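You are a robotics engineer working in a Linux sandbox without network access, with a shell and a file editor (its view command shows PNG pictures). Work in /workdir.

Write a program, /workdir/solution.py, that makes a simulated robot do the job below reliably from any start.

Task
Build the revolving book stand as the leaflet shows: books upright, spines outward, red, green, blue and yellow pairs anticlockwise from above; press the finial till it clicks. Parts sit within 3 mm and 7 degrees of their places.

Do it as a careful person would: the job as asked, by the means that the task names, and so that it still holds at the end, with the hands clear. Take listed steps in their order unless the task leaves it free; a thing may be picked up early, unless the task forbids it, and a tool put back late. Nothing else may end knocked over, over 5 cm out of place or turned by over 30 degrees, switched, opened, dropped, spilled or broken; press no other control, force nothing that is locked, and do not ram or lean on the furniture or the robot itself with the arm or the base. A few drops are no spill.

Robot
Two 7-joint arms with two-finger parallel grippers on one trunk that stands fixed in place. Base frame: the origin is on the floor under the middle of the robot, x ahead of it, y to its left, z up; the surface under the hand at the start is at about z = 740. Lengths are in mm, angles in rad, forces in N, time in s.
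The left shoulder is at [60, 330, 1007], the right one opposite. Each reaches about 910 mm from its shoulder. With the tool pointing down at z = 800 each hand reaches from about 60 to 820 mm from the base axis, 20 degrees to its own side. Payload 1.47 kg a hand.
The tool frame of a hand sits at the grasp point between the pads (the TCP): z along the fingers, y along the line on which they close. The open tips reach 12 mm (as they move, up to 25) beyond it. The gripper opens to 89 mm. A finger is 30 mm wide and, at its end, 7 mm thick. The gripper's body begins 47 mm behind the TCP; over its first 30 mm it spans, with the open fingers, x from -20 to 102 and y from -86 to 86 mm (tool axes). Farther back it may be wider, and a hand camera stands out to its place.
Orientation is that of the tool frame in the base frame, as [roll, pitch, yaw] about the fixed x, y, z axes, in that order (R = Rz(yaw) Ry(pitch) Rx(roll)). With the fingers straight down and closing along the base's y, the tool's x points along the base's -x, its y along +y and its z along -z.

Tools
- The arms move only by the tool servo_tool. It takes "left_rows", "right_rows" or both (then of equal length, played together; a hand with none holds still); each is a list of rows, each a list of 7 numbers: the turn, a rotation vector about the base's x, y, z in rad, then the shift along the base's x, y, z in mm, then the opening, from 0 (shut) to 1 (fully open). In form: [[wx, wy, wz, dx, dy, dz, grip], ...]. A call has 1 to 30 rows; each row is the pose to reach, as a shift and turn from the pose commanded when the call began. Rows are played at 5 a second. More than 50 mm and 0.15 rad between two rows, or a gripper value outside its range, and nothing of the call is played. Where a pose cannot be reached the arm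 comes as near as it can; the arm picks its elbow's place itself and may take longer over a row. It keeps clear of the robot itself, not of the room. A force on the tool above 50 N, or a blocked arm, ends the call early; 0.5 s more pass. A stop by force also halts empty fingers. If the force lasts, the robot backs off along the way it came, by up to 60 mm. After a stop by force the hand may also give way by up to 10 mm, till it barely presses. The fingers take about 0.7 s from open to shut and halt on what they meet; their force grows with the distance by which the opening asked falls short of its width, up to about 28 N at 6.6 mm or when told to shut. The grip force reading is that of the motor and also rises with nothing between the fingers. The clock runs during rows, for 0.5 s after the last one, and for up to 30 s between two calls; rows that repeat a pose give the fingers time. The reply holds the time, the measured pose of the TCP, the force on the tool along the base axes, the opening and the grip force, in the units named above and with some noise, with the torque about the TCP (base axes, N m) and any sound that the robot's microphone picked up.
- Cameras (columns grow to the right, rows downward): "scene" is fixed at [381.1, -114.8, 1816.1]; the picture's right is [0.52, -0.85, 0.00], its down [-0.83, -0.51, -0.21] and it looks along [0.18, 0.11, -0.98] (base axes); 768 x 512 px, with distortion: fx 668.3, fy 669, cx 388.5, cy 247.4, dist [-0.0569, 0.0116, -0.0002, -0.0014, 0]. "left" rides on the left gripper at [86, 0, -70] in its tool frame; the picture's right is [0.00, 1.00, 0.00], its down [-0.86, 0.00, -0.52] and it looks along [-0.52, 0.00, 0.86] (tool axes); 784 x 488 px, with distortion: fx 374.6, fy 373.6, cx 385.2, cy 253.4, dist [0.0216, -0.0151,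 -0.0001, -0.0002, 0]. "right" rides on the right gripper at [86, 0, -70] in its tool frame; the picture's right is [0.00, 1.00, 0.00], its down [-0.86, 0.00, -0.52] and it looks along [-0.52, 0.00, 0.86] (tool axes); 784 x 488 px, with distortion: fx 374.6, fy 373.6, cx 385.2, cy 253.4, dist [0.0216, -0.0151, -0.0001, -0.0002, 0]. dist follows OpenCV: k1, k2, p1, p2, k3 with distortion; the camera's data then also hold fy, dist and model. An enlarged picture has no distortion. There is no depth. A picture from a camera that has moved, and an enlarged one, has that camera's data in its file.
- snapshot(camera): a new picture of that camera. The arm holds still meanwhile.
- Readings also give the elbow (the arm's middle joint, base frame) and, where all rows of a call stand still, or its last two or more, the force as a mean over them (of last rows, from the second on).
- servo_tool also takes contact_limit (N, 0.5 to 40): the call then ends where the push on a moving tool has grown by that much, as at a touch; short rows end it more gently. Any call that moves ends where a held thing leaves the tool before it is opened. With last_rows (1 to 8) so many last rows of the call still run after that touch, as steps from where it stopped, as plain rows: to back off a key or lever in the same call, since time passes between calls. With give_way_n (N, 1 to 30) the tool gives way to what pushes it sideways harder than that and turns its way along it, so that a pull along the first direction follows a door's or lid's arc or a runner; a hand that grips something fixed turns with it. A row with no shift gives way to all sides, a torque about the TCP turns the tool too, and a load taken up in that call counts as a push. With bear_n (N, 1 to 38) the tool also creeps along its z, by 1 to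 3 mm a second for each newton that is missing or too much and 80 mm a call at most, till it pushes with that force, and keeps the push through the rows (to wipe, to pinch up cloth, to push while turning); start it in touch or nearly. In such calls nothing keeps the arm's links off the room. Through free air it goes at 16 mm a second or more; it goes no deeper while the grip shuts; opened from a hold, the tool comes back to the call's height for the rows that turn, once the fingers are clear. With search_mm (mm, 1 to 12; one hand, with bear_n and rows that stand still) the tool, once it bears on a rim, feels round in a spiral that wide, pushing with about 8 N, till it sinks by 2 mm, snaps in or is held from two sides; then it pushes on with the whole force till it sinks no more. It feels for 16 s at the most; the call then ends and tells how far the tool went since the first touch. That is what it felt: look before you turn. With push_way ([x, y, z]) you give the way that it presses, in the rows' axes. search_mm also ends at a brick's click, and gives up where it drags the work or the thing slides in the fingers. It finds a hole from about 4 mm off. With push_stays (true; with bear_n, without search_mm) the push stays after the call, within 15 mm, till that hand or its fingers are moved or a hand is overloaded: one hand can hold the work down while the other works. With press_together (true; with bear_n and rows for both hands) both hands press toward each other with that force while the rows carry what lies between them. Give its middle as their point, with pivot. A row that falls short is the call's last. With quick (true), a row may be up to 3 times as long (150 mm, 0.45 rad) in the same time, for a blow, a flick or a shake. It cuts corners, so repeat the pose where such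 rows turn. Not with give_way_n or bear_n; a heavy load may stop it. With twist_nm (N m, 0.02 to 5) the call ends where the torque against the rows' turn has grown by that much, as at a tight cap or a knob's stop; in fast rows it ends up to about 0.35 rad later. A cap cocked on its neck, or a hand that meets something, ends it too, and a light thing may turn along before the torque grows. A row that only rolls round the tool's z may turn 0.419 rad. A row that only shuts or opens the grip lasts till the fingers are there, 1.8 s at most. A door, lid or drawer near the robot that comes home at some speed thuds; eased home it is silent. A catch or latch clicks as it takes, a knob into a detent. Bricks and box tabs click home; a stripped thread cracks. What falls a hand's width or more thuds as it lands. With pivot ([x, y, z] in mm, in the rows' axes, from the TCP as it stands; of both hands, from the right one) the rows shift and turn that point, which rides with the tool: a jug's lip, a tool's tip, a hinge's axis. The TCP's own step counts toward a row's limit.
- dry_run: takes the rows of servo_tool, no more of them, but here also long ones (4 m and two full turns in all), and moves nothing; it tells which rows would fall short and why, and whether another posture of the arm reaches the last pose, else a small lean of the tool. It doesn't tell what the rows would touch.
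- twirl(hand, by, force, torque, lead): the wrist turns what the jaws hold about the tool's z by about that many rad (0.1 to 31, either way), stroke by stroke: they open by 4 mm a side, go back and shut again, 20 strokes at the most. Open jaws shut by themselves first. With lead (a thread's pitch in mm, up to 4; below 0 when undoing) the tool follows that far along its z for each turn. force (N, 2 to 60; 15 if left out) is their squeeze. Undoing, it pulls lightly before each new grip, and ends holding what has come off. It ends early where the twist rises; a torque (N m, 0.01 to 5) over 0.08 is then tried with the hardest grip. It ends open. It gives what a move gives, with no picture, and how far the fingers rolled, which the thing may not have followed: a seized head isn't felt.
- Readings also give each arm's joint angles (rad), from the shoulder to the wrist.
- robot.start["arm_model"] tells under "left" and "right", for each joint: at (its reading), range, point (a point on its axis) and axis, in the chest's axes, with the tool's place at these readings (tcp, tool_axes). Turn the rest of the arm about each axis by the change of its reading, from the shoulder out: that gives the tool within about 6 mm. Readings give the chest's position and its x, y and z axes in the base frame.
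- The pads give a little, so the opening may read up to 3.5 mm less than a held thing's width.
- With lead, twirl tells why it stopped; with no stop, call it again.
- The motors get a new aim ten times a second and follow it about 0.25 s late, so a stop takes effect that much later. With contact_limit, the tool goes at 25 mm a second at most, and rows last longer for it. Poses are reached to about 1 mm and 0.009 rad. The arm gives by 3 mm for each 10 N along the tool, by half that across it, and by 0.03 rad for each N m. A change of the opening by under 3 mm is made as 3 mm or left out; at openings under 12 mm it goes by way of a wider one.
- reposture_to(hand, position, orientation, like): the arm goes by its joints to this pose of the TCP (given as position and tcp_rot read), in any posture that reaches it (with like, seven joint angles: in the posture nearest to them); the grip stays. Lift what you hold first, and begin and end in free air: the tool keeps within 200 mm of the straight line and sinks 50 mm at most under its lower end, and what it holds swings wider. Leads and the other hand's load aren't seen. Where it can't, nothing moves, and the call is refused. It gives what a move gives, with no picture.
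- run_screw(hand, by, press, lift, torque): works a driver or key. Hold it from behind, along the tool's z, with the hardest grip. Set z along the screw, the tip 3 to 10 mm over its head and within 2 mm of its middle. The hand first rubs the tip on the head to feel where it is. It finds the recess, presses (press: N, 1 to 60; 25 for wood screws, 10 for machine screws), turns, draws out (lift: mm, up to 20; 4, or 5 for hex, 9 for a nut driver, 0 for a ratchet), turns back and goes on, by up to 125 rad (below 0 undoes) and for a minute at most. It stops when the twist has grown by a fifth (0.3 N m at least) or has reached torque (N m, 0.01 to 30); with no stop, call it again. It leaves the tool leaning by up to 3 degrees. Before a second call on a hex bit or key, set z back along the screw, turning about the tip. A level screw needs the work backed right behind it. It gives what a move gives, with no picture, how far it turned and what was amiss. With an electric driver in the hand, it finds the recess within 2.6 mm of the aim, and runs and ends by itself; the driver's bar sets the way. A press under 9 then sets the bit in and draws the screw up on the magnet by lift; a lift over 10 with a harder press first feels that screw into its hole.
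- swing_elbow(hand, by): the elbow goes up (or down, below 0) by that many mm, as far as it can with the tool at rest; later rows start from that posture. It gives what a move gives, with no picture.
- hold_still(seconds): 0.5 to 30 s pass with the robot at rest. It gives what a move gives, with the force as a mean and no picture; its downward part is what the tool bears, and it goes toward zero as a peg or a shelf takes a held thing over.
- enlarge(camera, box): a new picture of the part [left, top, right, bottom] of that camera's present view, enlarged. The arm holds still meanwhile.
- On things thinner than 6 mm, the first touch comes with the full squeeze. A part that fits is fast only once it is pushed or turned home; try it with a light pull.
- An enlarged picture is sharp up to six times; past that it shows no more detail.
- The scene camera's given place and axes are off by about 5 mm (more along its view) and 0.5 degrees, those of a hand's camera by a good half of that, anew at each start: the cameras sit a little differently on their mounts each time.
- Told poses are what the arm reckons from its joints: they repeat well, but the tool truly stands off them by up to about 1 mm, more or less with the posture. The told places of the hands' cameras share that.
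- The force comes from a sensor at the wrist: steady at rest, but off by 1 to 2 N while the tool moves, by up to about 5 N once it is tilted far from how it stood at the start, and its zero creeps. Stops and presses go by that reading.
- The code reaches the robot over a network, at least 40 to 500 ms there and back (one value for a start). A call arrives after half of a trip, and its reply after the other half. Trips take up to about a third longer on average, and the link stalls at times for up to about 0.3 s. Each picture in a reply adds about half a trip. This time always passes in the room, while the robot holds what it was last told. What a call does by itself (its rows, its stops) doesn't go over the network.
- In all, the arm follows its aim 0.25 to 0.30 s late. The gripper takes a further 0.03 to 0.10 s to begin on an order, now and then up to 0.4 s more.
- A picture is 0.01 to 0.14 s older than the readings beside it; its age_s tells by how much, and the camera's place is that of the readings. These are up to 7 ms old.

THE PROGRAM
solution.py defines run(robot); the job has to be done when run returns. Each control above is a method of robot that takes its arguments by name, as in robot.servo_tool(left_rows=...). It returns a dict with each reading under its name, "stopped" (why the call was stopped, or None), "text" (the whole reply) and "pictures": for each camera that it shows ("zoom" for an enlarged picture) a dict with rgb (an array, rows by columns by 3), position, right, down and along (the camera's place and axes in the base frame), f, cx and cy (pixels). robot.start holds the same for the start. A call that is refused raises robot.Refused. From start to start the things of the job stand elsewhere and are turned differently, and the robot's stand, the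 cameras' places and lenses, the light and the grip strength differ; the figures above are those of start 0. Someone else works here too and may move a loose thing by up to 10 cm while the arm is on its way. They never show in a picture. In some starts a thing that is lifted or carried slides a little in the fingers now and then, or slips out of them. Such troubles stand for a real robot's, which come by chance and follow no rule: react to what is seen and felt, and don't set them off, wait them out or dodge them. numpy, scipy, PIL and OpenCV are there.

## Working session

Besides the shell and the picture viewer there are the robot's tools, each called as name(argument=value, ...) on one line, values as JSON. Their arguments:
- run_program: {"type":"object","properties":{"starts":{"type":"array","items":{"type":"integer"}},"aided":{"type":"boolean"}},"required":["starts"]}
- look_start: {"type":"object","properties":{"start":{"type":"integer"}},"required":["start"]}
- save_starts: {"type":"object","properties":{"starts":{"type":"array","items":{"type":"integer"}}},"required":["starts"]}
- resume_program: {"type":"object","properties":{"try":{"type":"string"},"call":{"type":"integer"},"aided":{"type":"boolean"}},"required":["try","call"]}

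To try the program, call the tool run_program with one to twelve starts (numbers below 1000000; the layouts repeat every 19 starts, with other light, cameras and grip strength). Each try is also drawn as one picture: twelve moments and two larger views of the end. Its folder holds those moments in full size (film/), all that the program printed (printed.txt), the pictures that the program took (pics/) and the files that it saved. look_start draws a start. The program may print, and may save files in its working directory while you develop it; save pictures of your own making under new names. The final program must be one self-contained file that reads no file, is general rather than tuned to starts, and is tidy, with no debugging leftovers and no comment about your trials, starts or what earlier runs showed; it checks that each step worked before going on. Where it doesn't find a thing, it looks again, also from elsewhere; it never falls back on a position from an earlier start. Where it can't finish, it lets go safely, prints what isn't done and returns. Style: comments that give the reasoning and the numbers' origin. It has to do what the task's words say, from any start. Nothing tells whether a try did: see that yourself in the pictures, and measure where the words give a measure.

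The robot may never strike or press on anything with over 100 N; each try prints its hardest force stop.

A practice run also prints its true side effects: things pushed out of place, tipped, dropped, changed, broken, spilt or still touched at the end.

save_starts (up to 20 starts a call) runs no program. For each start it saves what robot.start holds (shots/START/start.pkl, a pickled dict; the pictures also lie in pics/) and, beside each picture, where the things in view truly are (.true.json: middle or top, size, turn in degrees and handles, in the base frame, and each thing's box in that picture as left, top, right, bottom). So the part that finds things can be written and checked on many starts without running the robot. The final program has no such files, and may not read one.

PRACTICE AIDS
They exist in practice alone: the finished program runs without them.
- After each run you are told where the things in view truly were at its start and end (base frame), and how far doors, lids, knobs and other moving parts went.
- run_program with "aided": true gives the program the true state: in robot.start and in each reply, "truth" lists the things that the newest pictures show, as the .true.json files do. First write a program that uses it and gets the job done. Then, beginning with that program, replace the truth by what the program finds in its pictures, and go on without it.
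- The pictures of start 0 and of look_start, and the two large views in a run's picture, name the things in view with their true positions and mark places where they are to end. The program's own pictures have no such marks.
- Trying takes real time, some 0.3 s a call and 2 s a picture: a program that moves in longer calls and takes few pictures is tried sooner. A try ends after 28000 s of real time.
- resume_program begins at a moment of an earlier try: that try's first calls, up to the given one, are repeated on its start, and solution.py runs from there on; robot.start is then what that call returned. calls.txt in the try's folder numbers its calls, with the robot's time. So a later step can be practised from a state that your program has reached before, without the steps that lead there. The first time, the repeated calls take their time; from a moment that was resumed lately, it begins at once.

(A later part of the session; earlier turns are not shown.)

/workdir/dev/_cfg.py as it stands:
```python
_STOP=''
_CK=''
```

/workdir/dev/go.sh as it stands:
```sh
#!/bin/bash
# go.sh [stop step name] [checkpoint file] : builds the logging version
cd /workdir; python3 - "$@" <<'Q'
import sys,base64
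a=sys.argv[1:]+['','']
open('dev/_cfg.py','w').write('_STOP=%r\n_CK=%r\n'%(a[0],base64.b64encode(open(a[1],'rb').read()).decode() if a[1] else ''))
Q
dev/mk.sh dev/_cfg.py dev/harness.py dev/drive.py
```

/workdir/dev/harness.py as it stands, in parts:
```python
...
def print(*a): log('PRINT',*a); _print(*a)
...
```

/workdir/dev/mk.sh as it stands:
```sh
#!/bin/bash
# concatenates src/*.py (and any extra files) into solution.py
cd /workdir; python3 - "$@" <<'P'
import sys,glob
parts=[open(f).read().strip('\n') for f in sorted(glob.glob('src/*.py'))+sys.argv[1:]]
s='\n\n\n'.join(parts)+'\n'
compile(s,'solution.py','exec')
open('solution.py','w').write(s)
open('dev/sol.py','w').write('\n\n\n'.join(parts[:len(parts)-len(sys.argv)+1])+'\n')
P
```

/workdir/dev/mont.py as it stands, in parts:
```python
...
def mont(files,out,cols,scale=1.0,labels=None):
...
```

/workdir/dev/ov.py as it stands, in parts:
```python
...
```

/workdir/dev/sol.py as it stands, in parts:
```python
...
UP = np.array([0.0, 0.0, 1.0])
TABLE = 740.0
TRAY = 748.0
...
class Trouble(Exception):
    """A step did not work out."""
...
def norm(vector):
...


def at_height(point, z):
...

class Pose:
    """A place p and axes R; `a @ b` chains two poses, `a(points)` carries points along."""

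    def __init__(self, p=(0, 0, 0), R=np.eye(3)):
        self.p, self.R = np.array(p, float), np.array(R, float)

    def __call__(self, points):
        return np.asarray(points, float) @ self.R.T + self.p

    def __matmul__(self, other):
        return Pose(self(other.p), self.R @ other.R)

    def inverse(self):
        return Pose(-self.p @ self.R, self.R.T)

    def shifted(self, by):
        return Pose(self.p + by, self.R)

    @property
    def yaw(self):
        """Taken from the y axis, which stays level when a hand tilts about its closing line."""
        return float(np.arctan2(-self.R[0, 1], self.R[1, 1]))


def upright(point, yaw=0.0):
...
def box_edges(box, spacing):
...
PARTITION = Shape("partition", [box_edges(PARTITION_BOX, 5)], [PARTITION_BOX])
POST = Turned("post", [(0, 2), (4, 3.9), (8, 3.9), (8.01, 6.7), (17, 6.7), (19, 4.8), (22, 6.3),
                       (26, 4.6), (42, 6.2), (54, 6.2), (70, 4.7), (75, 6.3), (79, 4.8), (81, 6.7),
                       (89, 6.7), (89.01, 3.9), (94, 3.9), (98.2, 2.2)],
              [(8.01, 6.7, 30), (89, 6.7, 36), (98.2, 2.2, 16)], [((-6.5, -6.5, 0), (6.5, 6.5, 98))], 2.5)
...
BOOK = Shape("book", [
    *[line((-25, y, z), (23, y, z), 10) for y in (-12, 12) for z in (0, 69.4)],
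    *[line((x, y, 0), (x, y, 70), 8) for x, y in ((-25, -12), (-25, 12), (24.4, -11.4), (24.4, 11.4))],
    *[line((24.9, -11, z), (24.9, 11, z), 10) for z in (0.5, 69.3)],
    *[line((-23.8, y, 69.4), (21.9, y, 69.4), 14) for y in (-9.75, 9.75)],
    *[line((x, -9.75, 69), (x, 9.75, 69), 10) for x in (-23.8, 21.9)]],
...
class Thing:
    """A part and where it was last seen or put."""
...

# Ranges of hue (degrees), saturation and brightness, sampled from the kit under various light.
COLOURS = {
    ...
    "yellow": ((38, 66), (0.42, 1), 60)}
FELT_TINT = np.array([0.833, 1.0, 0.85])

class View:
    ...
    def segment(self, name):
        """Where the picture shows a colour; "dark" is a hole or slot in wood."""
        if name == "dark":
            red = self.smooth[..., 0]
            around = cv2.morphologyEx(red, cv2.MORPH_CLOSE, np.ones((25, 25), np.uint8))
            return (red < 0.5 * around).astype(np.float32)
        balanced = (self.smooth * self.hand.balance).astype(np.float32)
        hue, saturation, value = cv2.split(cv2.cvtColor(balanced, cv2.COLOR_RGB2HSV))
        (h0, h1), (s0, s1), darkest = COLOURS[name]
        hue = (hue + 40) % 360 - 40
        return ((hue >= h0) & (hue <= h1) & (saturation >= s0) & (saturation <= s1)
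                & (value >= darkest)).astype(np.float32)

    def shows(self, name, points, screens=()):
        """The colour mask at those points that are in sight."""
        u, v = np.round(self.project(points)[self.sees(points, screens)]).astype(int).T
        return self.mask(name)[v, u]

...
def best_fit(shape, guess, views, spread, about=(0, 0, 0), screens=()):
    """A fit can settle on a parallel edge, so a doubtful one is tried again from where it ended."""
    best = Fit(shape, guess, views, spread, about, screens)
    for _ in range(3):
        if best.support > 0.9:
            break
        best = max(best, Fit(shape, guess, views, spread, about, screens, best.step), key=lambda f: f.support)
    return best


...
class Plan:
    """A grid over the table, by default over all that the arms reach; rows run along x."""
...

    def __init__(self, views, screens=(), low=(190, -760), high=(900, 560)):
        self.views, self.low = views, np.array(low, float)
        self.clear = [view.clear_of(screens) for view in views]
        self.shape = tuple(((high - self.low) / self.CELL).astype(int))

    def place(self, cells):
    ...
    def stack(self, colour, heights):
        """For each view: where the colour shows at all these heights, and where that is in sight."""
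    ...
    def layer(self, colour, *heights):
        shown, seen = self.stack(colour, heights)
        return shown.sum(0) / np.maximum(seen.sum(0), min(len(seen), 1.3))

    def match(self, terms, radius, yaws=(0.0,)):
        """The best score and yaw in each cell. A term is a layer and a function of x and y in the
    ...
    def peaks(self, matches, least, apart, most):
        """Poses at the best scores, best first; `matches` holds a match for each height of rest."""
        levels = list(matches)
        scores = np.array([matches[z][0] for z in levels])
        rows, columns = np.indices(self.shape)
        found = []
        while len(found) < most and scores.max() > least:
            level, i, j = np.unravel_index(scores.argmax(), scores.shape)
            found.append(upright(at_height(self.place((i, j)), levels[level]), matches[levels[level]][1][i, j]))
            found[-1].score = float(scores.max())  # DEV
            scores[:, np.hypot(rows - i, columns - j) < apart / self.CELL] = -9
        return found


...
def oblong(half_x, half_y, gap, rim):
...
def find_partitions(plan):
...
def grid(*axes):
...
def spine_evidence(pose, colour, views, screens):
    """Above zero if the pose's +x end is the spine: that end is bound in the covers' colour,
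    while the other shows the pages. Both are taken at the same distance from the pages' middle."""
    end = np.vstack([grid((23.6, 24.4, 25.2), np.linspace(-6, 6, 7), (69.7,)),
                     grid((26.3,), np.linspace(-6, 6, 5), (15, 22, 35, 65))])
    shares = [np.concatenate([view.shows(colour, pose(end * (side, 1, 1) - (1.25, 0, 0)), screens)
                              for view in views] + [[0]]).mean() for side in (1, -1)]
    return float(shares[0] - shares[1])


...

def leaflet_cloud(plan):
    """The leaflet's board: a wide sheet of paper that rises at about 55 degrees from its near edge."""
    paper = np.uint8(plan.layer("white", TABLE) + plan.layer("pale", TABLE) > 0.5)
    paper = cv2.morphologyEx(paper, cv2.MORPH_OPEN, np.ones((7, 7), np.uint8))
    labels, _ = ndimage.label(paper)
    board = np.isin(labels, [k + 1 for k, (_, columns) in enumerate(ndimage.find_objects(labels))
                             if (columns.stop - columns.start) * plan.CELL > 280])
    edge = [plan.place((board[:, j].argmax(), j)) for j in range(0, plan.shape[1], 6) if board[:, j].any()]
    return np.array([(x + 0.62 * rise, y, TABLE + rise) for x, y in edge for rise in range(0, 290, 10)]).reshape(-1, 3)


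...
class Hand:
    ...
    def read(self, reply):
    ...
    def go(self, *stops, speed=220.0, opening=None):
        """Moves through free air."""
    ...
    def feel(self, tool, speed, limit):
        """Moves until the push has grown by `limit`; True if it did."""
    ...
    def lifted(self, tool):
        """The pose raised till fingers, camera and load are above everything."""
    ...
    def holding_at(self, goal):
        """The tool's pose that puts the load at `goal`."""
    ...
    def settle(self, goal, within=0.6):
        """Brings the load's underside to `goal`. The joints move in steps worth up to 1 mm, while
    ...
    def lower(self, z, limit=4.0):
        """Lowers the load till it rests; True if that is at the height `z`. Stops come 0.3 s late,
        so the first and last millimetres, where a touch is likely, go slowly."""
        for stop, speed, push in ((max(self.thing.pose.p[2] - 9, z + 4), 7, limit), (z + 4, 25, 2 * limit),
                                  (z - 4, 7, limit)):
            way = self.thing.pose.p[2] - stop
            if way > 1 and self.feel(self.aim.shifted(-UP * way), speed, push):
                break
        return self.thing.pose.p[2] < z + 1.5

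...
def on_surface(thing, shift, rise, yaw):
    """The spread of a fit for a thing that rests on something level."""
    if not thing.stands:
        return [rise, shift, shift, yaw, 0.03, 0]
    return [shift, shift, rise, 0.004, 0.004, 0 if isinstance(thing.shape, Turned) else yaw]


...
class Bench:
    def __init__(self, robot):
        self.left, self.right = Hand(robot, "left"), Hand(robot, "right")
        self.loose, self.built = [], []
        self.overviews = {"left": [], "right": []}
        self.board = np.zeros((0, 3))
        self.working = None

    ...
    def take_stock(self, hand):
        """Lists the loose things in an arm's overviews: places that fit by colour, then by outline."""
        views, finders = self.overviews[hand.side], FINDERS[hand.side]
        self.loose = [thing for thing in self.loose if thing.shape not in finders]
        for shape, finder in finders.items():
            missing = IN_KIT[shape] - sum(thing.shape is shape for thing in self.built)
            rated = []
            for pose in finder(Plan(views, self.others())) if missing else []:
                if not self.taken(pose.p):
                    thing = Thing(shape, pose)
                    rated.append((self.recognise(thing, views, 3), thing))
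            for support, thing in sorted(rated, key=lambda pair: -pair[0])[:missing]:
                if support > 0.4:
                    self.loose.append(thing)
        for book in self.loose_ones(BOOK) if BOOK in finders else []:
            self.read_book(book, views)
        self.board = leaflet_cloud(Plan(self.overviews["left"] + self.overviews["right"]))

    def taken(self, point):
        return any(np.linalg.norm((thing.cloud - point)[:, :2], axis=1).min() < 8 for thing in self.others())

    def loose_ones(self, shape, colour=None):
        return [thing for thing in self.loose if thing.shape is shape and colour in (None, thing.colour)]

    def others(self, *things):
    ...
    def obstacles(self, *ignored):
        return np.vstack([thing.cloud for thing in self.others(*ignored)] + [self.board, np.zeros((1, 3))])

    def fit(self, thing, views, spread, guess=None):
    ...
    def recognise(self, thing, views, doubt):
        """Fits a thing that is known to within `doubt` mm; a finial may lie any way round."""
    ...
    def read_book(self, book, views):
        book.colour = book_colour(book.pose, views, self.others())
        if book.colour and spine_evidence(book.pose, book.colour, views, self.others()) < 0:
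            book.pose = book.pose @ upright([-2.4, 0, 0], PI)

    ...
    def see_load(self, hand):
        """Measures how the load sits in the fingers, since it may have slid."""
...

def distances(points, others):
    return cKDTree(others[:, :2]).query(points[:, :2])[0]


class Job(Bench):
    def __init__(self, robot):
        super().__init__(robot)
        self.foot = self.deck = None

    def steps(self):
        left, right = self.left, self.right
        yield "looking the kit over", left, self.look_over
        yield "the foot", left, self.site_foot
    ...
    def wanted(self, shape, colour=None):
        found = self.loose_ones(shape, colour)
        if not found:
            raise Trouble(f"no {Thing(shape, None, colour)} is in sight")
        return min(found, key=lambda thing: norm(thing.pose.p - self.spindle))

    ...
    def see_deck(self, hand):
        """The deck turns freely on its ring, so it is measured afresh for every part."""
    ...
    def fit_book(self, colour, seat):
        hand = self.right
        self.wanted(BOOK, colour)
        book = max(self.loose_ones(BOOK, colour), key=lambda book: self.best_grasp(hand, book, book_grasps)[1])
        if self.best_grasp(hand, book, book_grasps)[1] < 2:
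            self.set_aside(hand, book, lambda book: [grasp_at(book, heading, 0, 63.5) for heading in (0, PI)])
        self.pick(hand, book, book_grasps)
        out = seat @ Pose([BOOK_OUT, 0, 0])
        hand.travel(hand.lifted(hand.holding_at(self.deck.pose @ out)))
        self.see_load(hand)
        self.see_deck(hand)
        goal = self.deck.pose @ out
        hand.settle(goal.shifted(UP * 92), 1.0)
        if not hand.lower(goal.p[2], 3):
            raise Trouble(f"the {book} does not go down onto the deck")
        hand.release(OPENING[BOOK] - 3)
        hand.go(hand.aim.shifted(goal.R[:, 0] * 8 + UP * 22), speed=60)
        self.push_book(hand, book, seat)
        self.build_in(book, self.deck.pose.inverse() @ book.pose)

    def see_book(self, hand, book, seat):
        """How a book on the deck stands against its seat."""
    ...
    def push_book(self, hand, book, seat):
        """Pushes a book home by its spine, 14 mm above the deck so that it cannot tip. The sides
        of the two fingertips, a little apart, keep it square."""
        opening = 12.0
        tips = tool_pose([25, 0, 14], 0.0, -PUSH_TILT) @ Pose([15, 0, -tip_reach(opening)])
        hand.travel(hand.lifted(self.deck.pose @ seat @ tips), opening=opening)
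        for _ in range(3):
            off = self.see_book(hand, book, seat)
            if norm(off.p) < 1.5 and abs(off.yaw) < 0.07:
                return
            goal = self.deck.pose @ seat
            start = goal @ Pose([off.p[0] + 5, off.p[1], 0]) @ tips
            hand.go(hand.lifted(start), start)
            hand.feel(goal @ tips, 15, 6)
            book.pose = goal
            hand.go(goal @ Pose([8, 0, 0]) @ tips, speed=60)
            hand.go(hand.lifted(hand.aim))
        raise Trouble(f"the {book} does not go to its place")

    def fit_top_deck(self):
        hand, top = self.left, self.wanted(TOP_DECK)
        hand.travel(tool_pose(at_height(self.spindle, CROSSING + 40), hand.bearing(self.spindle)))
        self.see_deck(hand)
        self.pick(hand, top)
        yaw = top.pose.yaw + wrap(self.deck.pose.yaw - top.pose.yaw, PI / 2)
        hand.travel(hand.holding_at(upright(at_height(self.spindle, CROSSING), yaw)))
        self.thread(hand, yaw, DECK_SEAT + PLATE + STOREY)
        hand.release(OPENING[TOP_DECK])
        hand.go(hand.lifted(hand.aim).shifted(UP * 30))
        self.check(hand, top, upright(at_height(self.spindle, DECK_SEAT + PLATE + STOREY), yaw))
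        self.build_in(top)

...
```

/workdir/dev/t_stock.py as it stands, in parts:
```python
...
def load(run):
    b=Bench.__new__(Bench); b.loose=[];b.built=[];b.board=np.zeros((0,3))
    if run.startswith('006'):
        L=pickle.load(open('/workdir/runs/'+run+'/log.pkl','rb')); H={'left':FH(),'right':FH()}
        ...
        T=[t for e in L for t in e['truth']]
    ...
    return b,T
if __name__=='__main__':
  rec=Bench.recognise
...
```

```bash
cd /workdir/dev; export OMP_NUM_THREADS=1 OPENBLAS_NUM_THREADS=1; python3 - <<'E'
from t_stock import *
out=[];lab=[]
for run in ['010_start2','010_start0','010_start11']+['006_start%d'%k for k in (20,22,23,24,25,26,28,29)]:
    b,T=load(run); V=b.overviews['left']+b.overviews['right']
    P=Plan(V,low=(150,-760),high=(1100,560))
    w=P.layer('white',TABLE); p=P.layer('pale',TABLE); f=P.stack('felt',[TABLE])[0].max(0)
    img=np.uint8(255*np.dstack([w,f*.5,p]).clip(0,1))[::-1,::-1]
    out.append(np.ascontiguousarray(img)); lab.append(run)
mont(out,'a.png',3,0.55,lab)
E
```

```text
(no output)
```

View /workdir/dev/a.png

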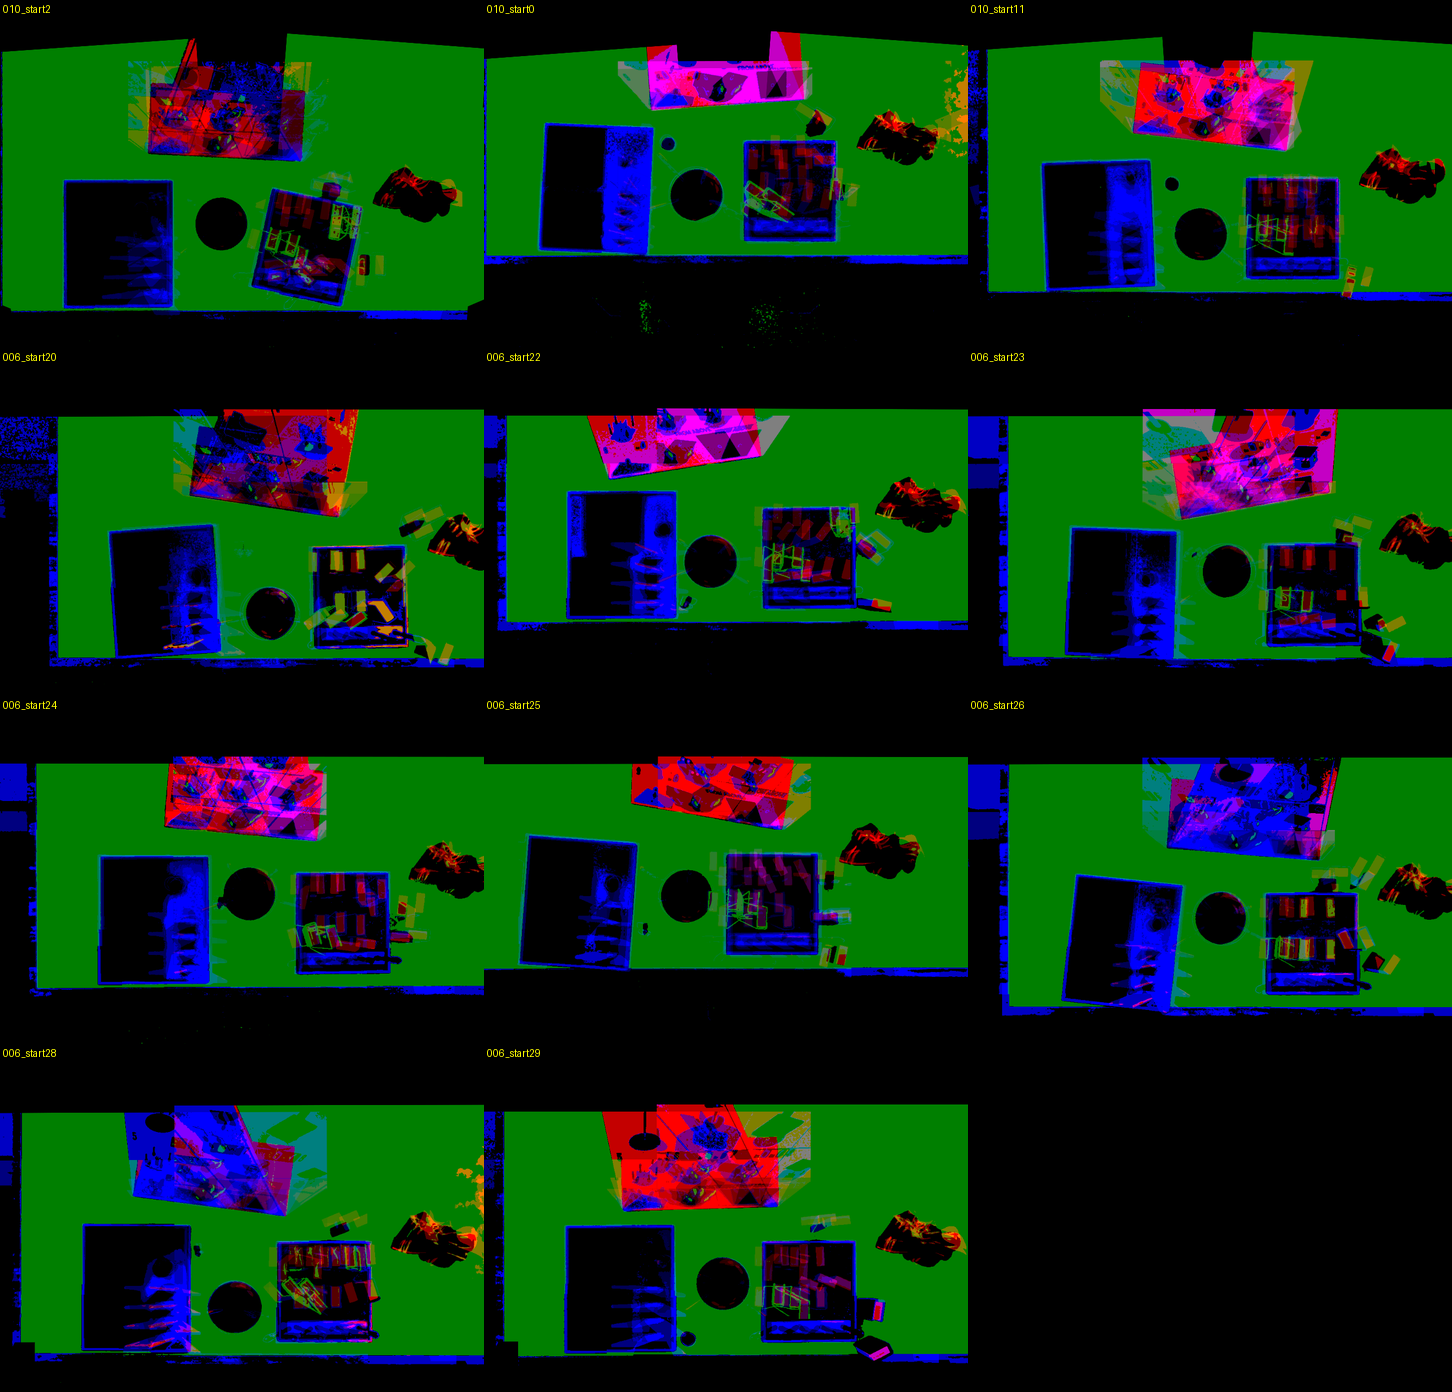

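```bash
cd /workdir; python3 - <<'E'
import json,glob
seen={}
for f in glob.glob('shots/*/pics/*.true.json'):
    d=json.load(open(f)); L=d if isinstance(d,list) else d.get('things',d)
    for t in L:
        seen.setdefault(t['name'],t)
for k,t in seen.items(): print(k,{a:b for a,b in t.items() if a!='name'})
E
cd dev; export OMP_NUM_THREADS=1 OPENBLAS_NUM_THREADS=1; python3 ov.py 010_start2 2 488 v6 v7 v2 v3
```

```text
weighted foot {'centre': [517.0, -57.0, 818.0], 'size': [140.0, 140.0, 156.0], 'yaw': -95.0, 'tilt': 0, 'foot_top_z': [740.0, 896.0], 'box': [352, 195, 417, 259]}
bearing ring {'centre': [605.0, 69.0, 752.0], 'size': [36.0, 34.0, 8.0], 'yaw': 31.0, 'tilt': 0, 'foot_top_z': [748.0, 756.0], 'box': [308, 197, 325, 214]}
lower deck {'centre': [621.0, 208.0, 795.0], 'size': [150.0, 150.0, 95.0], 'yaw': -90.0, 'tilt': 0, 'foot_top_z': [748.0, 843.0], 'box': [209, 175, 296, 261]}
top deck {'centre': [452.0, 243.0, 759.0], 'size': [150.0, 150.0, 22.0], 'yaw': -90.0, 'tilt': 0, 'foot_top_z': [748.0, 770.0], 'box': [216, 253, 303, 343]}
partition {'centre': [405.0, 95.0, 792.0], 'size': [52.0, 5.0, 89.0], 'yaw': -90.0, 'tilt': 0, 'foot_top_z': [748.0, 837.0], 'box': [313, 291, 344, 303]}
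turned post {'centre': [430.0, -241.0, 799.0], 'size': [13.0, 13.0, 98.0], 'yaw': -90.0, 'tilt': 0, 'foot_top_z': [750.0, 848.0]}
miniature book {'centre': [574.0, -300.0, 783.0], 'size': [24.0, 50.0, 70.0], 'yaw': 53.0, 'tilt': 0, 'foot_top_z': [748.0, 818.0], 'box': [472, 146, 496, 180]}
```

View /workdir/dev/a.png

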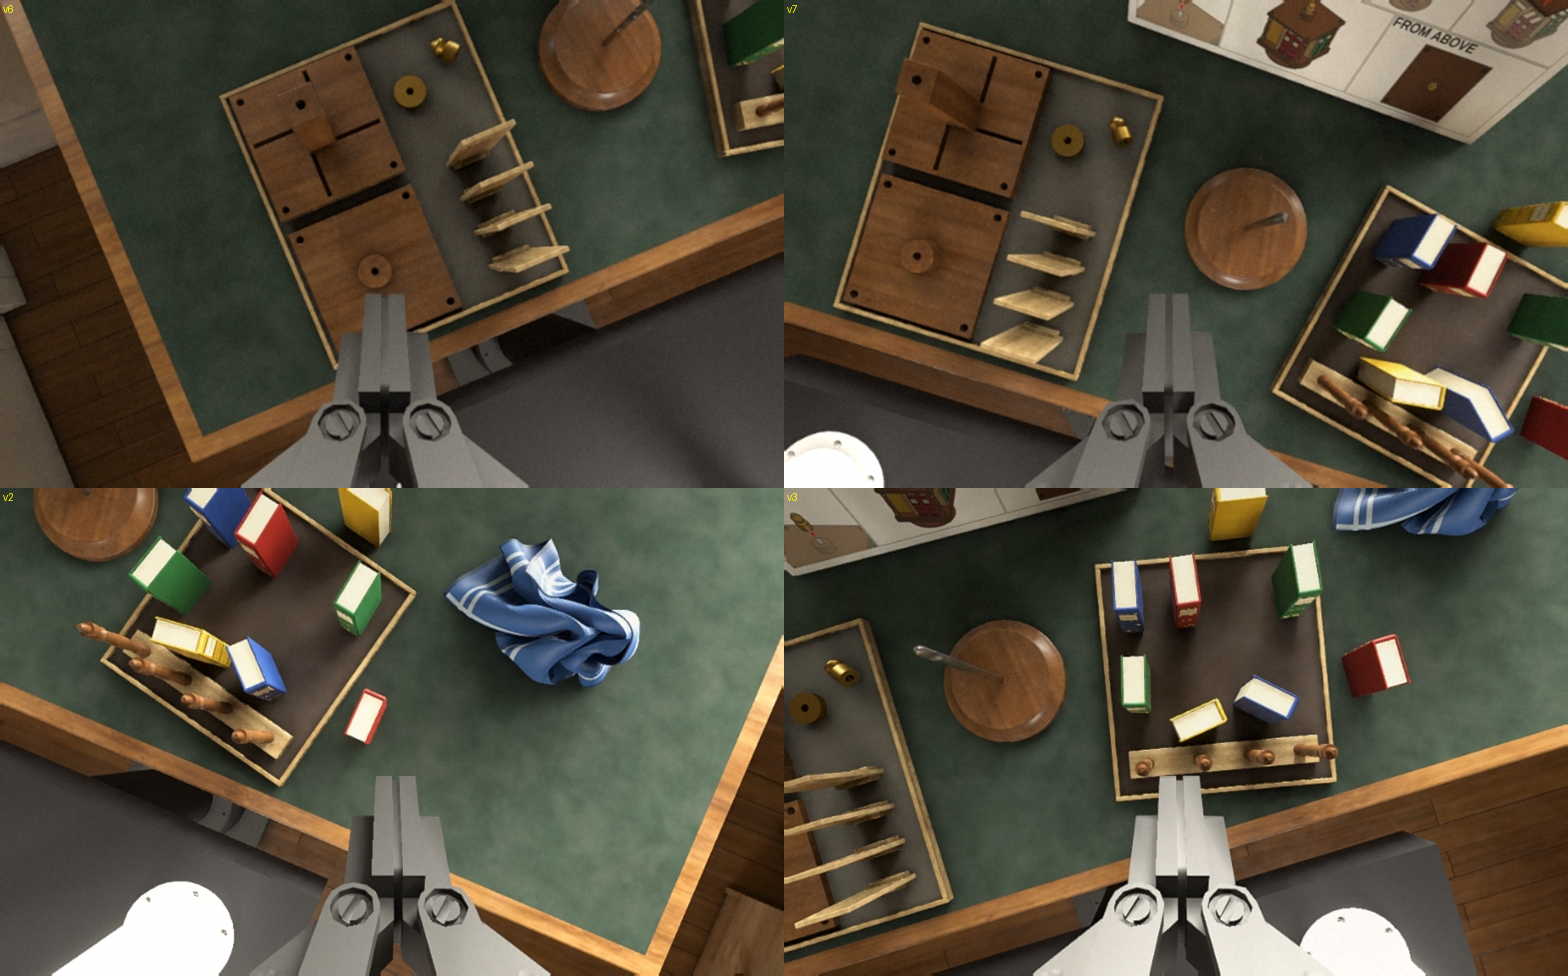

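```bash
cd /workdir && cat > dev/ed.py <<'E'
def sub(f,a,b):
    f='/workdir/src/'+[x for x in __import__('os').listdir('/workdir/src') if x.startswith(str(f))][0]
    s=open(f).read(); assert s.count(a)==1,(f,a,s.count(a)); open(f,'w').write(s.replace(a,b))
def between(f,a,b,new):
    """replaces from a up to (not including) b; b=None: to the end"""
    f='/workdir/src/'+[x for x in __import__('os').listdir('/workdir/src') if x.startswith(str(f))][0]
    s=open(f).read(); assert s.count(a)==1,(f,a,s.count(a)); i=s.index(a); j=s.index(b,i+1) if b else len(s)
    open(f,'w').write(s[:i]+new+s[j:])
E
cd dev && python3 - <<'E'
from ed import *
between(14,'# Ranges of hue','FELT_TINT =','''# Ranges of hue (degrees) and saturation, and the least brightness, sampled from the kit. Pale wood
# loses its colour in glare; only its brightness then tells it from the grey tray.
COLOURS = {
    "wood": [(14, 33, 0.33, 1, 25)], "pale": [(31, 64, 0.25, 0.6, 80), (31, 64, 0.1, 0.6, 200)],
    "brass": [(33, 60, 0.55, 1, 30)], "white": [(-40, 320, 0, 0.24, 175)],
    "felt": [(75, 195, 0.05, 0.42, 12)], "red": [(-30, 13, 0.36, 1, 35)],
    "green": [(85, 170, 0.38, 1, 25)], "blue": [(200, 255, 0.3, 1, 25)],
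    "yellow": [(38, 66, 0.42, 1, 60)]}
''')
between(14,'        (h0, h1), (s0, s1), darkest','    def shows','''        hue = (hue + 40) % 360 - 40
        return np.float32(np.any([(hue >= h0) & (hue <= h1) & (saturation >= s0) & (saturation <= s1)
                                  & (value >= darkest) for h0, h1, s0, s1, darkest in COLOURS[name]], axis=0))

''')
sub(16,'high=(900, 560)','high=(950, 560)')
sub(16,'''"""Poses at the best scores, best first;''','''"""The best scores with their poses;''')
between(16,'            found.append(upright','            scores[:, np','''            place, yaw = at_height(self.place((i, j)), levels[level]), matches[levels[level]][1][i, j]
            found.append((float(scores.max()), upright(place, yaw)))
''')
between(16,'def leaflet_cloud',None,'''def leaflet_foot(x, y):
    out = np.maximum(-x, abs(y) - 211)
    return (out < 0) & (x < 50), (out > 3) & (out < 20) & (x < 50)


def fixtures(plan):
    """Points on the leaflet's board, which rises at about 58 degrees, and on the rims of the two
    trays. Each of the three leaves an oblong gap of its own size in the felt."""
    covered = 1 - plan.stack("felt", [TABLE])[0].max(0)
    board = [(0.62 * z, y, z) for y, z in grid(range(-210, 211, 10), range(0, 290, 10))]
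    kinds = [(leaflet_foot, board)]
    for x, y in ((173, 147), (137, 125)):
        kinds.append((oblong(x, y, 2, 8), box_edges(((2 - x, 2 - y, 8), (x - 2, y - 2, 18)), 5)[:, :3]))
    return np.vstack([np.zeros((1, 3))] + [
        pose(points) for pattern, points in kinds for _, pose in plan.peaks(
            {TABLE: plan.match([(covered, pattern)], 242, np.radians(np.arange(-21, 22, 1.5)))}, 0.5, 100, 1)])
''')
sub(30,'self.board = np.zeros((0, 3))','self.fixtures = np.zeros((1, 3))')
sub(30,'[self.board, np.zeros((1, 3))]','[self.fixtures]')
between(30,'            rated = []\n','        for book in self.loose_ones(BOOK) if','''            rated = []
            for score, pose in finder(Plan(views, self.others())) if missing else []:
                if not self.taken(pose.p):
                    thing = Thing(shape, pose)
                    support = self.recognise(thing, views, 3)
                    if support > 0.35 and score + support > 1.0:
                        rated.append((score + support, thing))
            self.loose += [thing for _, thing in sorted(rated, key=lambda pair: -pair[0])[:missing]]
''')
sub(30,'self.board = leaflet_cloud(','self.fixtures = fixtures(')
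sub(30,'[-2.4, 0, 0]','[-1.9, 0, 0]')
sub(16,'(1.25, 0, 0)','(0.95, 0, 0)')
E
cd ..; dev/mk.sh; cd dev; export OMP_NUM_THREADS=1 OPENBLAS_NUM_THREADS=1
python3 - <<'E'
s=open('t_stock.py').read()
s=s.replace("b.board=np.zeros((0,3))","b.fixtures=np.zeros((1,3))").replace("if __name__","""_pk=Plan.peaks
def _peaks(s,*a):
    r=_pk(s,*a)
    for sc,p in r: p.score=sc
    return r
Plan.peaks=_peaks
if __name__""")
open('t_stock.py','w').write(s)
s=open('drive.py').read().replace('s.board','s.fixtures'); open('drive.py','w').write(s)
E
(python3 t_stock.py 010_start2 010_start0 010_start11 009_start1 006_start19 006_start20 006_start21 > /tmp/s1.txt &) ; python3 - <<'E'
from t_stock import *
out=[];lab=[]
for run in ['010_start2','010_start0','010_start11']+['006_start%d'%k for k in (20,21,22,23,24,25,26,28,29)]:
    b,T=load(run); V=b.overviews['left']+b.overviews['right']
    P=Plan(V); t=time.time(); F=fixtures(P); t=time.time()-t
    p=P.layer('pale',TRAY+8); f=P.stack('felt',[TABLE])[0].max(0)
    img=np.uint8(255*np.dstack([0*f,f*.5,p]).clip(0,1))
    c=np.round((F[F[:,2]<760][1:,:2]-P.low)/P.CELL).astype(int); c=c[(c>=0).all(1)&(c<P.shape).all(1)]; img[c[:,0],c[:,1]]=255,255,0
    out.append(np.ascontiguousarray(img[::-1,::-1])); lab.append(run+' %.1f'%t)
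mont(out,'a.png',3,0.55,lab)
E
python3 t_stock.py 006_start2{2,3,4,5,6,8,9}; cat /tmp/s1.txt
```

```text
006_start22 |book 92,73/1r 92,70/0r 91,60/1b 91,64/1g 88,57/1g 87,68y 85,55y 76,69/2b 50,18x 47,18x 43,26x 41,27x |post 98,70/1 94,75 91,64/1 86,69/1 65,19x 65,15x |foot 93,84/2 |lowe 70,79/3 43,50x |top  79,88/3 |part 96,88/2 87,78/3 74,72/3 66,26x 65,34x 63,72 |bear 93,91/3 50,28x |fini 74,51 55,45x 29,23x 39s
006_start23 |book 93,65/2g 91,48/2b 89,63/2r 87,64y 87,67/3r 82,59/7g 81,57/2b 74,73y 56,19x 50,28x 50,17x 50,31x |post 93,70/2 82,67/2 74,63/2 69,17x 65,27x 65,27x |foot 93,73/4 45,8x |lowe 58,76/5 43,44x |top  58,72/4 |part 79,62 56,66/3 52,77/4 48,32x 47,58/7 |bear 95,71/5 53,21x |fini 73,37 40,37x 34,34x 39s
006_start24 |book 94,73/3g 93,67/4r 92,79/4r 91,60/4g 90,68/3b 89,64/4b 89,62y 86,80y 54,25x 53,26x 49,25x 48,28x |post 98,71/2 96,64/2 91,69/3 71,52 71,25x 67,29x |foot 94,87/3 45,5x |lowe 63,90/2 56,54x |top  67,85/2 |part 92,77 87,75/2 60,54/1 53,63/5 44,27x 41,24x |bear 97,96/3 55,22x |fini 79,43 54,36x 28,56x 40s
006_start25 |book 91,61/6g 90,64/5b 89,64/6g 87,54/6b 87,67/5r 83,64/5r 80,63y 79,71y 52,34x 50,26x 46,20x 44,33x |post 93,54 90,62/5 85,58/5 81,69/5 69,15x 59,21x |foot 95,86/3 |lowe 51,53x 50,87/4 |top  63,92/5 |part 94,81/4 89,81 86,74/4 75,78/4 41,28x 40,23x |bear 96,92/4 61,21x |fini 92,44 58,58x 25,59x 38s
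006_start26 |book 95,67/3r 95,68/1g 94,65/1g 94,71/1r 90,60/0b 90,70y 87,74y 80,70/1b 55,18x 47,24x 47,14x 42,15x |post 93,69/1 80,66/0 74,72 74,26x 70,73/1 65,9x |foot 92,89/2 46,11x |lowe 72,93/2 40,58x |top  65,95/3 |part 74,83 60,76/2 59,54/6 54,57/5 |bear 94,98/2 52,36x 43,15x |fini 82,60 64,36x 50,31x 28,39x 26,37x 42s
006_start28 |book 97,66/3g 95,62/4r 94,71/2g 94,70/2b 94,71y 93,57/2r 90,62/2b 89,70y 56,29x 54,4x 54,16x 49,27x |post 72,68/3 71,67 64,9x 60,20x 60,77/3 59,6x |foot 86,90/0 |lowe 76,93/1 39,36x |top  71,91/1 |part 79,75 72,83/1 62,85/1 61,50 52,50/18x 52,20x |bear 95,94/1 59,23x 40,25x |fini 87,50 61,31x 56,32x 50,32x 28,47x 38s
006_start29 |book 93,61/1b 91,66/2g 90,61/1g 88,63/2r 86,67/2b 86,66y 65,74/2r 64,69y 54,19x 48,27x 47,31x 47,24x |post 93,62/2 91,63/2 76,62 67,20x 66,10x 64,74/3 |foot 93,84/2 |lowe 76,90/4 45,60x |top  76,93/4 |part 83,84 76,79/3 62,38/13 59,81/3 58,30x 49,25x |bear 61,86/2 61,30x 44,33x |fini 91,50 60,45x 49,46x 43,31x 36s
010_start2 |book 97,77/0g 95,70/2b 95,77/0r 92,71/0r 91,64/0g 87,64y 83,75y 82,63/0b 51,34x 48,28x 47,38x 45,35x |post 91,71/0 89,70 89,71/0 75,24x 72,68/0 65,10x |foot 95,90/0 |lowe 74,87/1 52,56x |top  87,94/0 |part 84,75/0 80,67/0 77,64/0 70,84/0 |bear 94,93/0 57,24x |fini 88,49 52,32x 26,68x 44s
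010_start0 |book 93,59/1r 87,53y 85,49/1g 83,55/3b 79,62y 76,56/3b 75,60/0r 73,55/2g 53,18x 48,2x 46,25x 46,23x |post 92,53/1 88,54/2 84,65/2 82,67/2 54,8x 51,17x |foot 93,85/0 |lowe 72,95/1 51,59x |top  85,96/0 |part 74,81/0 71,73/0 69,75 69,58x 64,75/0x 63,80/0 |bear 73,94/1 45,36x |fini 66,62 56,49x 36,36x 42s
010_start11 |book 96,67/0g 94,58/0g 94,63/0r 91,64y 90,58/0b 90,67y 90,66/0r 84,62/0b 46,38x 45,22x 44,36x 43,27x |post 99,71 96,74/0 94,73/0 92,67/0 71,23x 63,22x |foot 94,88/1 46,8x |lowe 71,90/1 50,57x |top  84,96/1 30,29x |part 81,77/2 79,78/2 75,70/2 68,80 52,24x 51,28x |bear 93,91/1 42,30x |fini 78,74 55,42x 28,61x 44s
009_start1 |book 93,65/2g 92,62/5b 92,64/2r 89,71/2g 89,60/1b 89,61/1r 86,64y 81,56y 56,48x 53,38x 52,41x 51,32x |post 85,74/2 84,70/2 66,26x 66,71/2 66,17x 64,20x |foot 89,83/1 |lowe 65,84/1 48,55x |top  74,88/1 |part 91,76/1 72,74/0 70,70/0 61,73/0 40,7x 40,23x |bear 95,94/1 58,22x |fini 89,45 53,39x 41s
006_start19 |book 91,66/3b 83,61/1r 83,55/2b 82,59y 80,61/3g 79,59y 75,62/1g 73,67/2r 56,30x 52,21x 47,21x 47,28x |post 90,50 89,59/3 83,54/1 78,57/1 61,5x |foot 93,81/2 |lowe 67,88/3 47,56x |top  80,90/3 |part 89,76/3 84,74/2 83,84/3 71,80 69,61x 57,55x |bear 93,89/2 50,32x 47,22x |fini 80,43 60,50x 59,36x 56,35x 35,28x 29,31x 48s
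006_start20 |book 95,64/3g 95,69/1r 92,66/2r 91,65/2b 91,62/2b 91,60y 80,75/1g 67,56y 50,17x 50,44x 48,31x 45,15x |post 95,63/2 86,67/2 73,35 69,15x 67,10x 67,72/1 |foot 86,86/3 45,10x |lowe 68,93/3 40,52x |top  60,98/3 |part 84,84 61,73/2 57,77/2 53,71/3 37,31x |bear 93,99/2 56,21x |fini 84,49 25,29x 33s
006_start21 |book 92,65/2g 91,69/2g 90,70/2b 89,72y 89,68/1r 88,64/2b 75,77/2r 74,68y 51,37x 50,16x 49,23x 48,32x |post 98,73 76,68/2 74,78/3 59,76/2 59,11x 58,19x |foot 93,95/3 |lowe 70,89/2 38,64x |top  68,90/2 |part 80,71 70,54 69,83/2 60,44x 58,84/2 54,22x |bear 97,96/3 46,39x 35,15x |fini 80,61 57,32x 55,43x 43,71x 34,39x 32,28x 31,59x 29,32x 45s
```

View /workdir/dev/a.png

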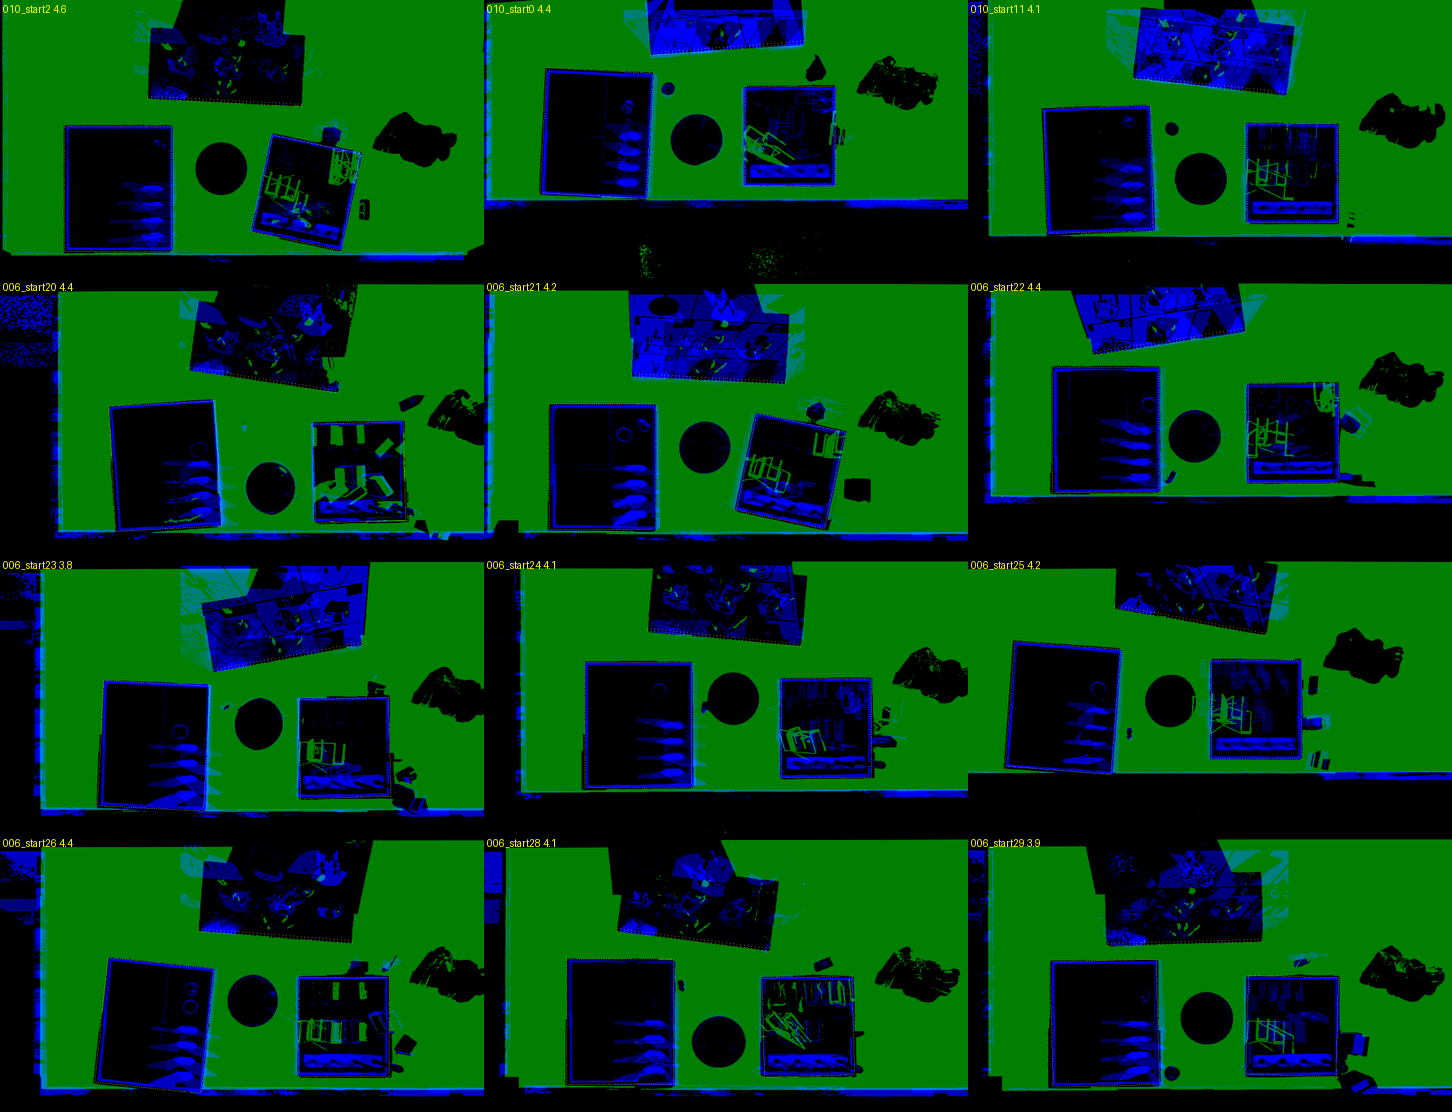

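```bash
cd /workdir/dev; export OMP_NUM_THREADS=1 OPENBLAS_NUM_THREADS=1
python3 - <<'E'
from t_stock import *
out=[];lab=[]
for run in ['010_start0','006_start19','006_start29','006_start28']:
    b,T=load(run); V=b.overviews['left']
    for sc,p in find_partitions(Plan(V)):
        t=Thing(PARTITION,p); f=b.fit(t,V,on_surface(t,3,3,.045))
        print(run,'%.2f'%sc,f.pose.p.round(),'%.0f'%np.degrees(f.pose.yaw),np.array(f.supports),[len(e.points) for e in f.edges])
E
```

```text
010_start0 0.74 [448. 167. 749.] 87 [0.74 0.91 0.   0.8 ] [105, 108, 0, 105]
010_start0 0.72 [573. 161. 748.] 87 [0.58 0.81 0.79 0.72] [64, 105, 63, 105]
010_start0 0.70 [ 442. -289.  746.] 90 [0.   0.85 0.25 0.  ] [0, 113, 44, 0]
010_start0 0.69 [ 442. -258.  751.] 90 [0.36 0.79 0.16 0.  ] [14, 112, 57, 0]
010_start0 0.65 [531. 164. 748.] 87 [0.7  0.82 0.89 0.75] [106, 105, 18, 106]
010_start0 0.64 [490. 166. 749.] 87 [0.77 0.82 0.   0.82] [106, 105, 0, 105]
006_start19 0.90 [491. 163. 748.] 88 [0.84 0.78 0.69] [105, 9, 107]
006_start19 0.85 [533. 161. 747.] 88 [0.82 0.95 0.62] [105, 21, 105]
006_start19 0.84 [449. 164. 748.] 88 [0.93 0.   0.75] [109, 0, 105]
006_start19 0.71 [ 464. -280.  749.] 91 [0.42 0.39 0.  ] [106, 44, 0]
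006_start19 0.70 [ 444. -259.  750.] 90 [0.78 0.29 0.  ] [111, 56, 0]
006_start19 0.63 [ 444. -293.  746.] 90 [0.85 0.24 0.  ] [111, 38, 0]
006_start29 0.83 [428.  97. 746.] 91 [0.89 0.   0.8 ] [107, 0, 105]
006_start29 0.77 [386.  96. 746.] 91 [0.77 0.   0.83] [105, 0, 105]
006_start29 0.63 [312.  83. 750.] 51 [0.27 0.   0.47] [67, 0, 108]
006_start29 0.60 [344.  96. 746.] 91 [0.89 0.   0.78] [54, 0, 105]
006_start29 0.59 [ 829. -135.  748.] 127 [0.   0.29 0.  ] [0, 106, 0]
006_start29 0.48 [810.  24. 745.] 105 [0.   0.31 0.  ] [0, 106, 0]
006_start28 0.79 [432. 100. 748.] 90 [0.7  0.   0.79] [107, 0, 105]
006_start28 0.73 [389.  97. 742.] 90 [0.81 0.   0.86] [105, 0, 105]
006_start28 0.62 [347.  97. 743.] 90 [0.89 0.   0.84] [55, 0, 105]
006_start28 0.61 [836.  24. 749.] 83 [0.   0.51 0.  ] [0, 106, 0]
006_start28 0.57 [ 345. -274.  745.] 72 [0.46 0.   0.  ] [111, 5, 0]
006_start28 0.52 [315.  84. 748.] 51 [0.21 0.   0.5 ] [68, 0, 110]
```

```bash
cd /workdir/dev && python3 - <<'E'
from ed import *
sub(16,'''        shown, seen = self.stack(colour, heights)
        return shown.sum(0) / np.maximum(seen.sum(0), min(len(seen), 1.3))''','''        """The share of the views that show the colour; what only one view covers counts less."""
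        shown, seen = self.stack(colour, heights)
        return shown.sum(0) / np.maximum(seen.sum(0), 1.7)''')
sub(30,'''        self.fixtures = fixtures(Plan(self.overviews["left"] + self.overviews["right"]))
''','')
sub(30,'''        self.loose = [thing for thing in self.loose if thing.shape not in finders]
''','''        self.fixtures = fixtures(Plan(self.overviews["left"] + self.overviews["right"]))
        self.loose = [thing for thing in self.loose if thing.shape not in finders]
''')
between(30,'        return any(np.linalg.norm((thing.cloud - point)','    def loose_ones','''        board = self.fixtures[self.fixtures[:, 2] > TRAY + 12]
        return any(distances(point[None], cloud)[0] < 8 for cloud in [board] + [t.cloud for t in self.others()])

''')
between(40,'def distances','class Job','')
sub(10,'class Pose:','''def distances(points, others):
    """How far each point is from the nearest of the others, seen from above."""
    return cKDTree(others[:, :2]).query(points[:, :2])[0]


class Pose:''')
sub(40,'return min(found, key=lambda thing: norm(thing.pose.p - self.spindle))','return found[0]')
sub(20,'return self.thing.pose.p[2] < z + 1.5','return self.thing.pose.p[2] < z + 3')
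sub(30,'''    return [shift, shift, rise, 0.004, 0.004, 0 if''','''    lean = 0.015 if thing.shape in (POST, PARTITION) else 0.004    # these have play in their racks
    return [shift, shift, rise, lean, lean, 0 if''')
sub(40,'''        hand.settle(goal.shifted(UP * 92), 1.0)
        if not hand.lower(goal.p[2], 3):
''','''        hand.settle(goal.shifted(UP * 92), 1.0)
        if hand.feel(hand.holding_at(goal.shifted(UP * 6)), 25, 4):
            raise Trouble(f"the {book} met something on its way down")
        self.see_load(hand)
        self.see_deck(hand)
        goal = self.deck.pose @ out
        hand.settle(goal.shifted(UP * 4))
        if not hand.lower(goal.p[2], 3):
''')
between(40,'        for _ in range(3):\n            off = self.see_book','    def fit_top_deck','''        off = self.see_book(hand, book, seat)
        for _ in range(3):
            goal = self.deck.pose @ seat
            start = goal @ Pose([off.p[0] + 5, off.p[1], 0]) @ tips
            hand.go(hand.lifted(start), start)
            hand.feel(goal @ Pose([0.5, 0, 0]) @ tips, 15, 6)
            book.pose = goal
            hand.go(goal @ Pose([8, 0, 0]) @ tips, speed=60)
            hand.go(hand.lifted(hand.aim))
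            off = self.see_book(hand, book, seat)
            if off.p[0] < 1.2:
                break
        if norm(off.p) > 3 or abs(off.yaw) > 0.12:
            raise Trouble(f"the {book} does not go to its place")

''')
E
cd ..; dev/go.sh
```

```text
(no output)
```

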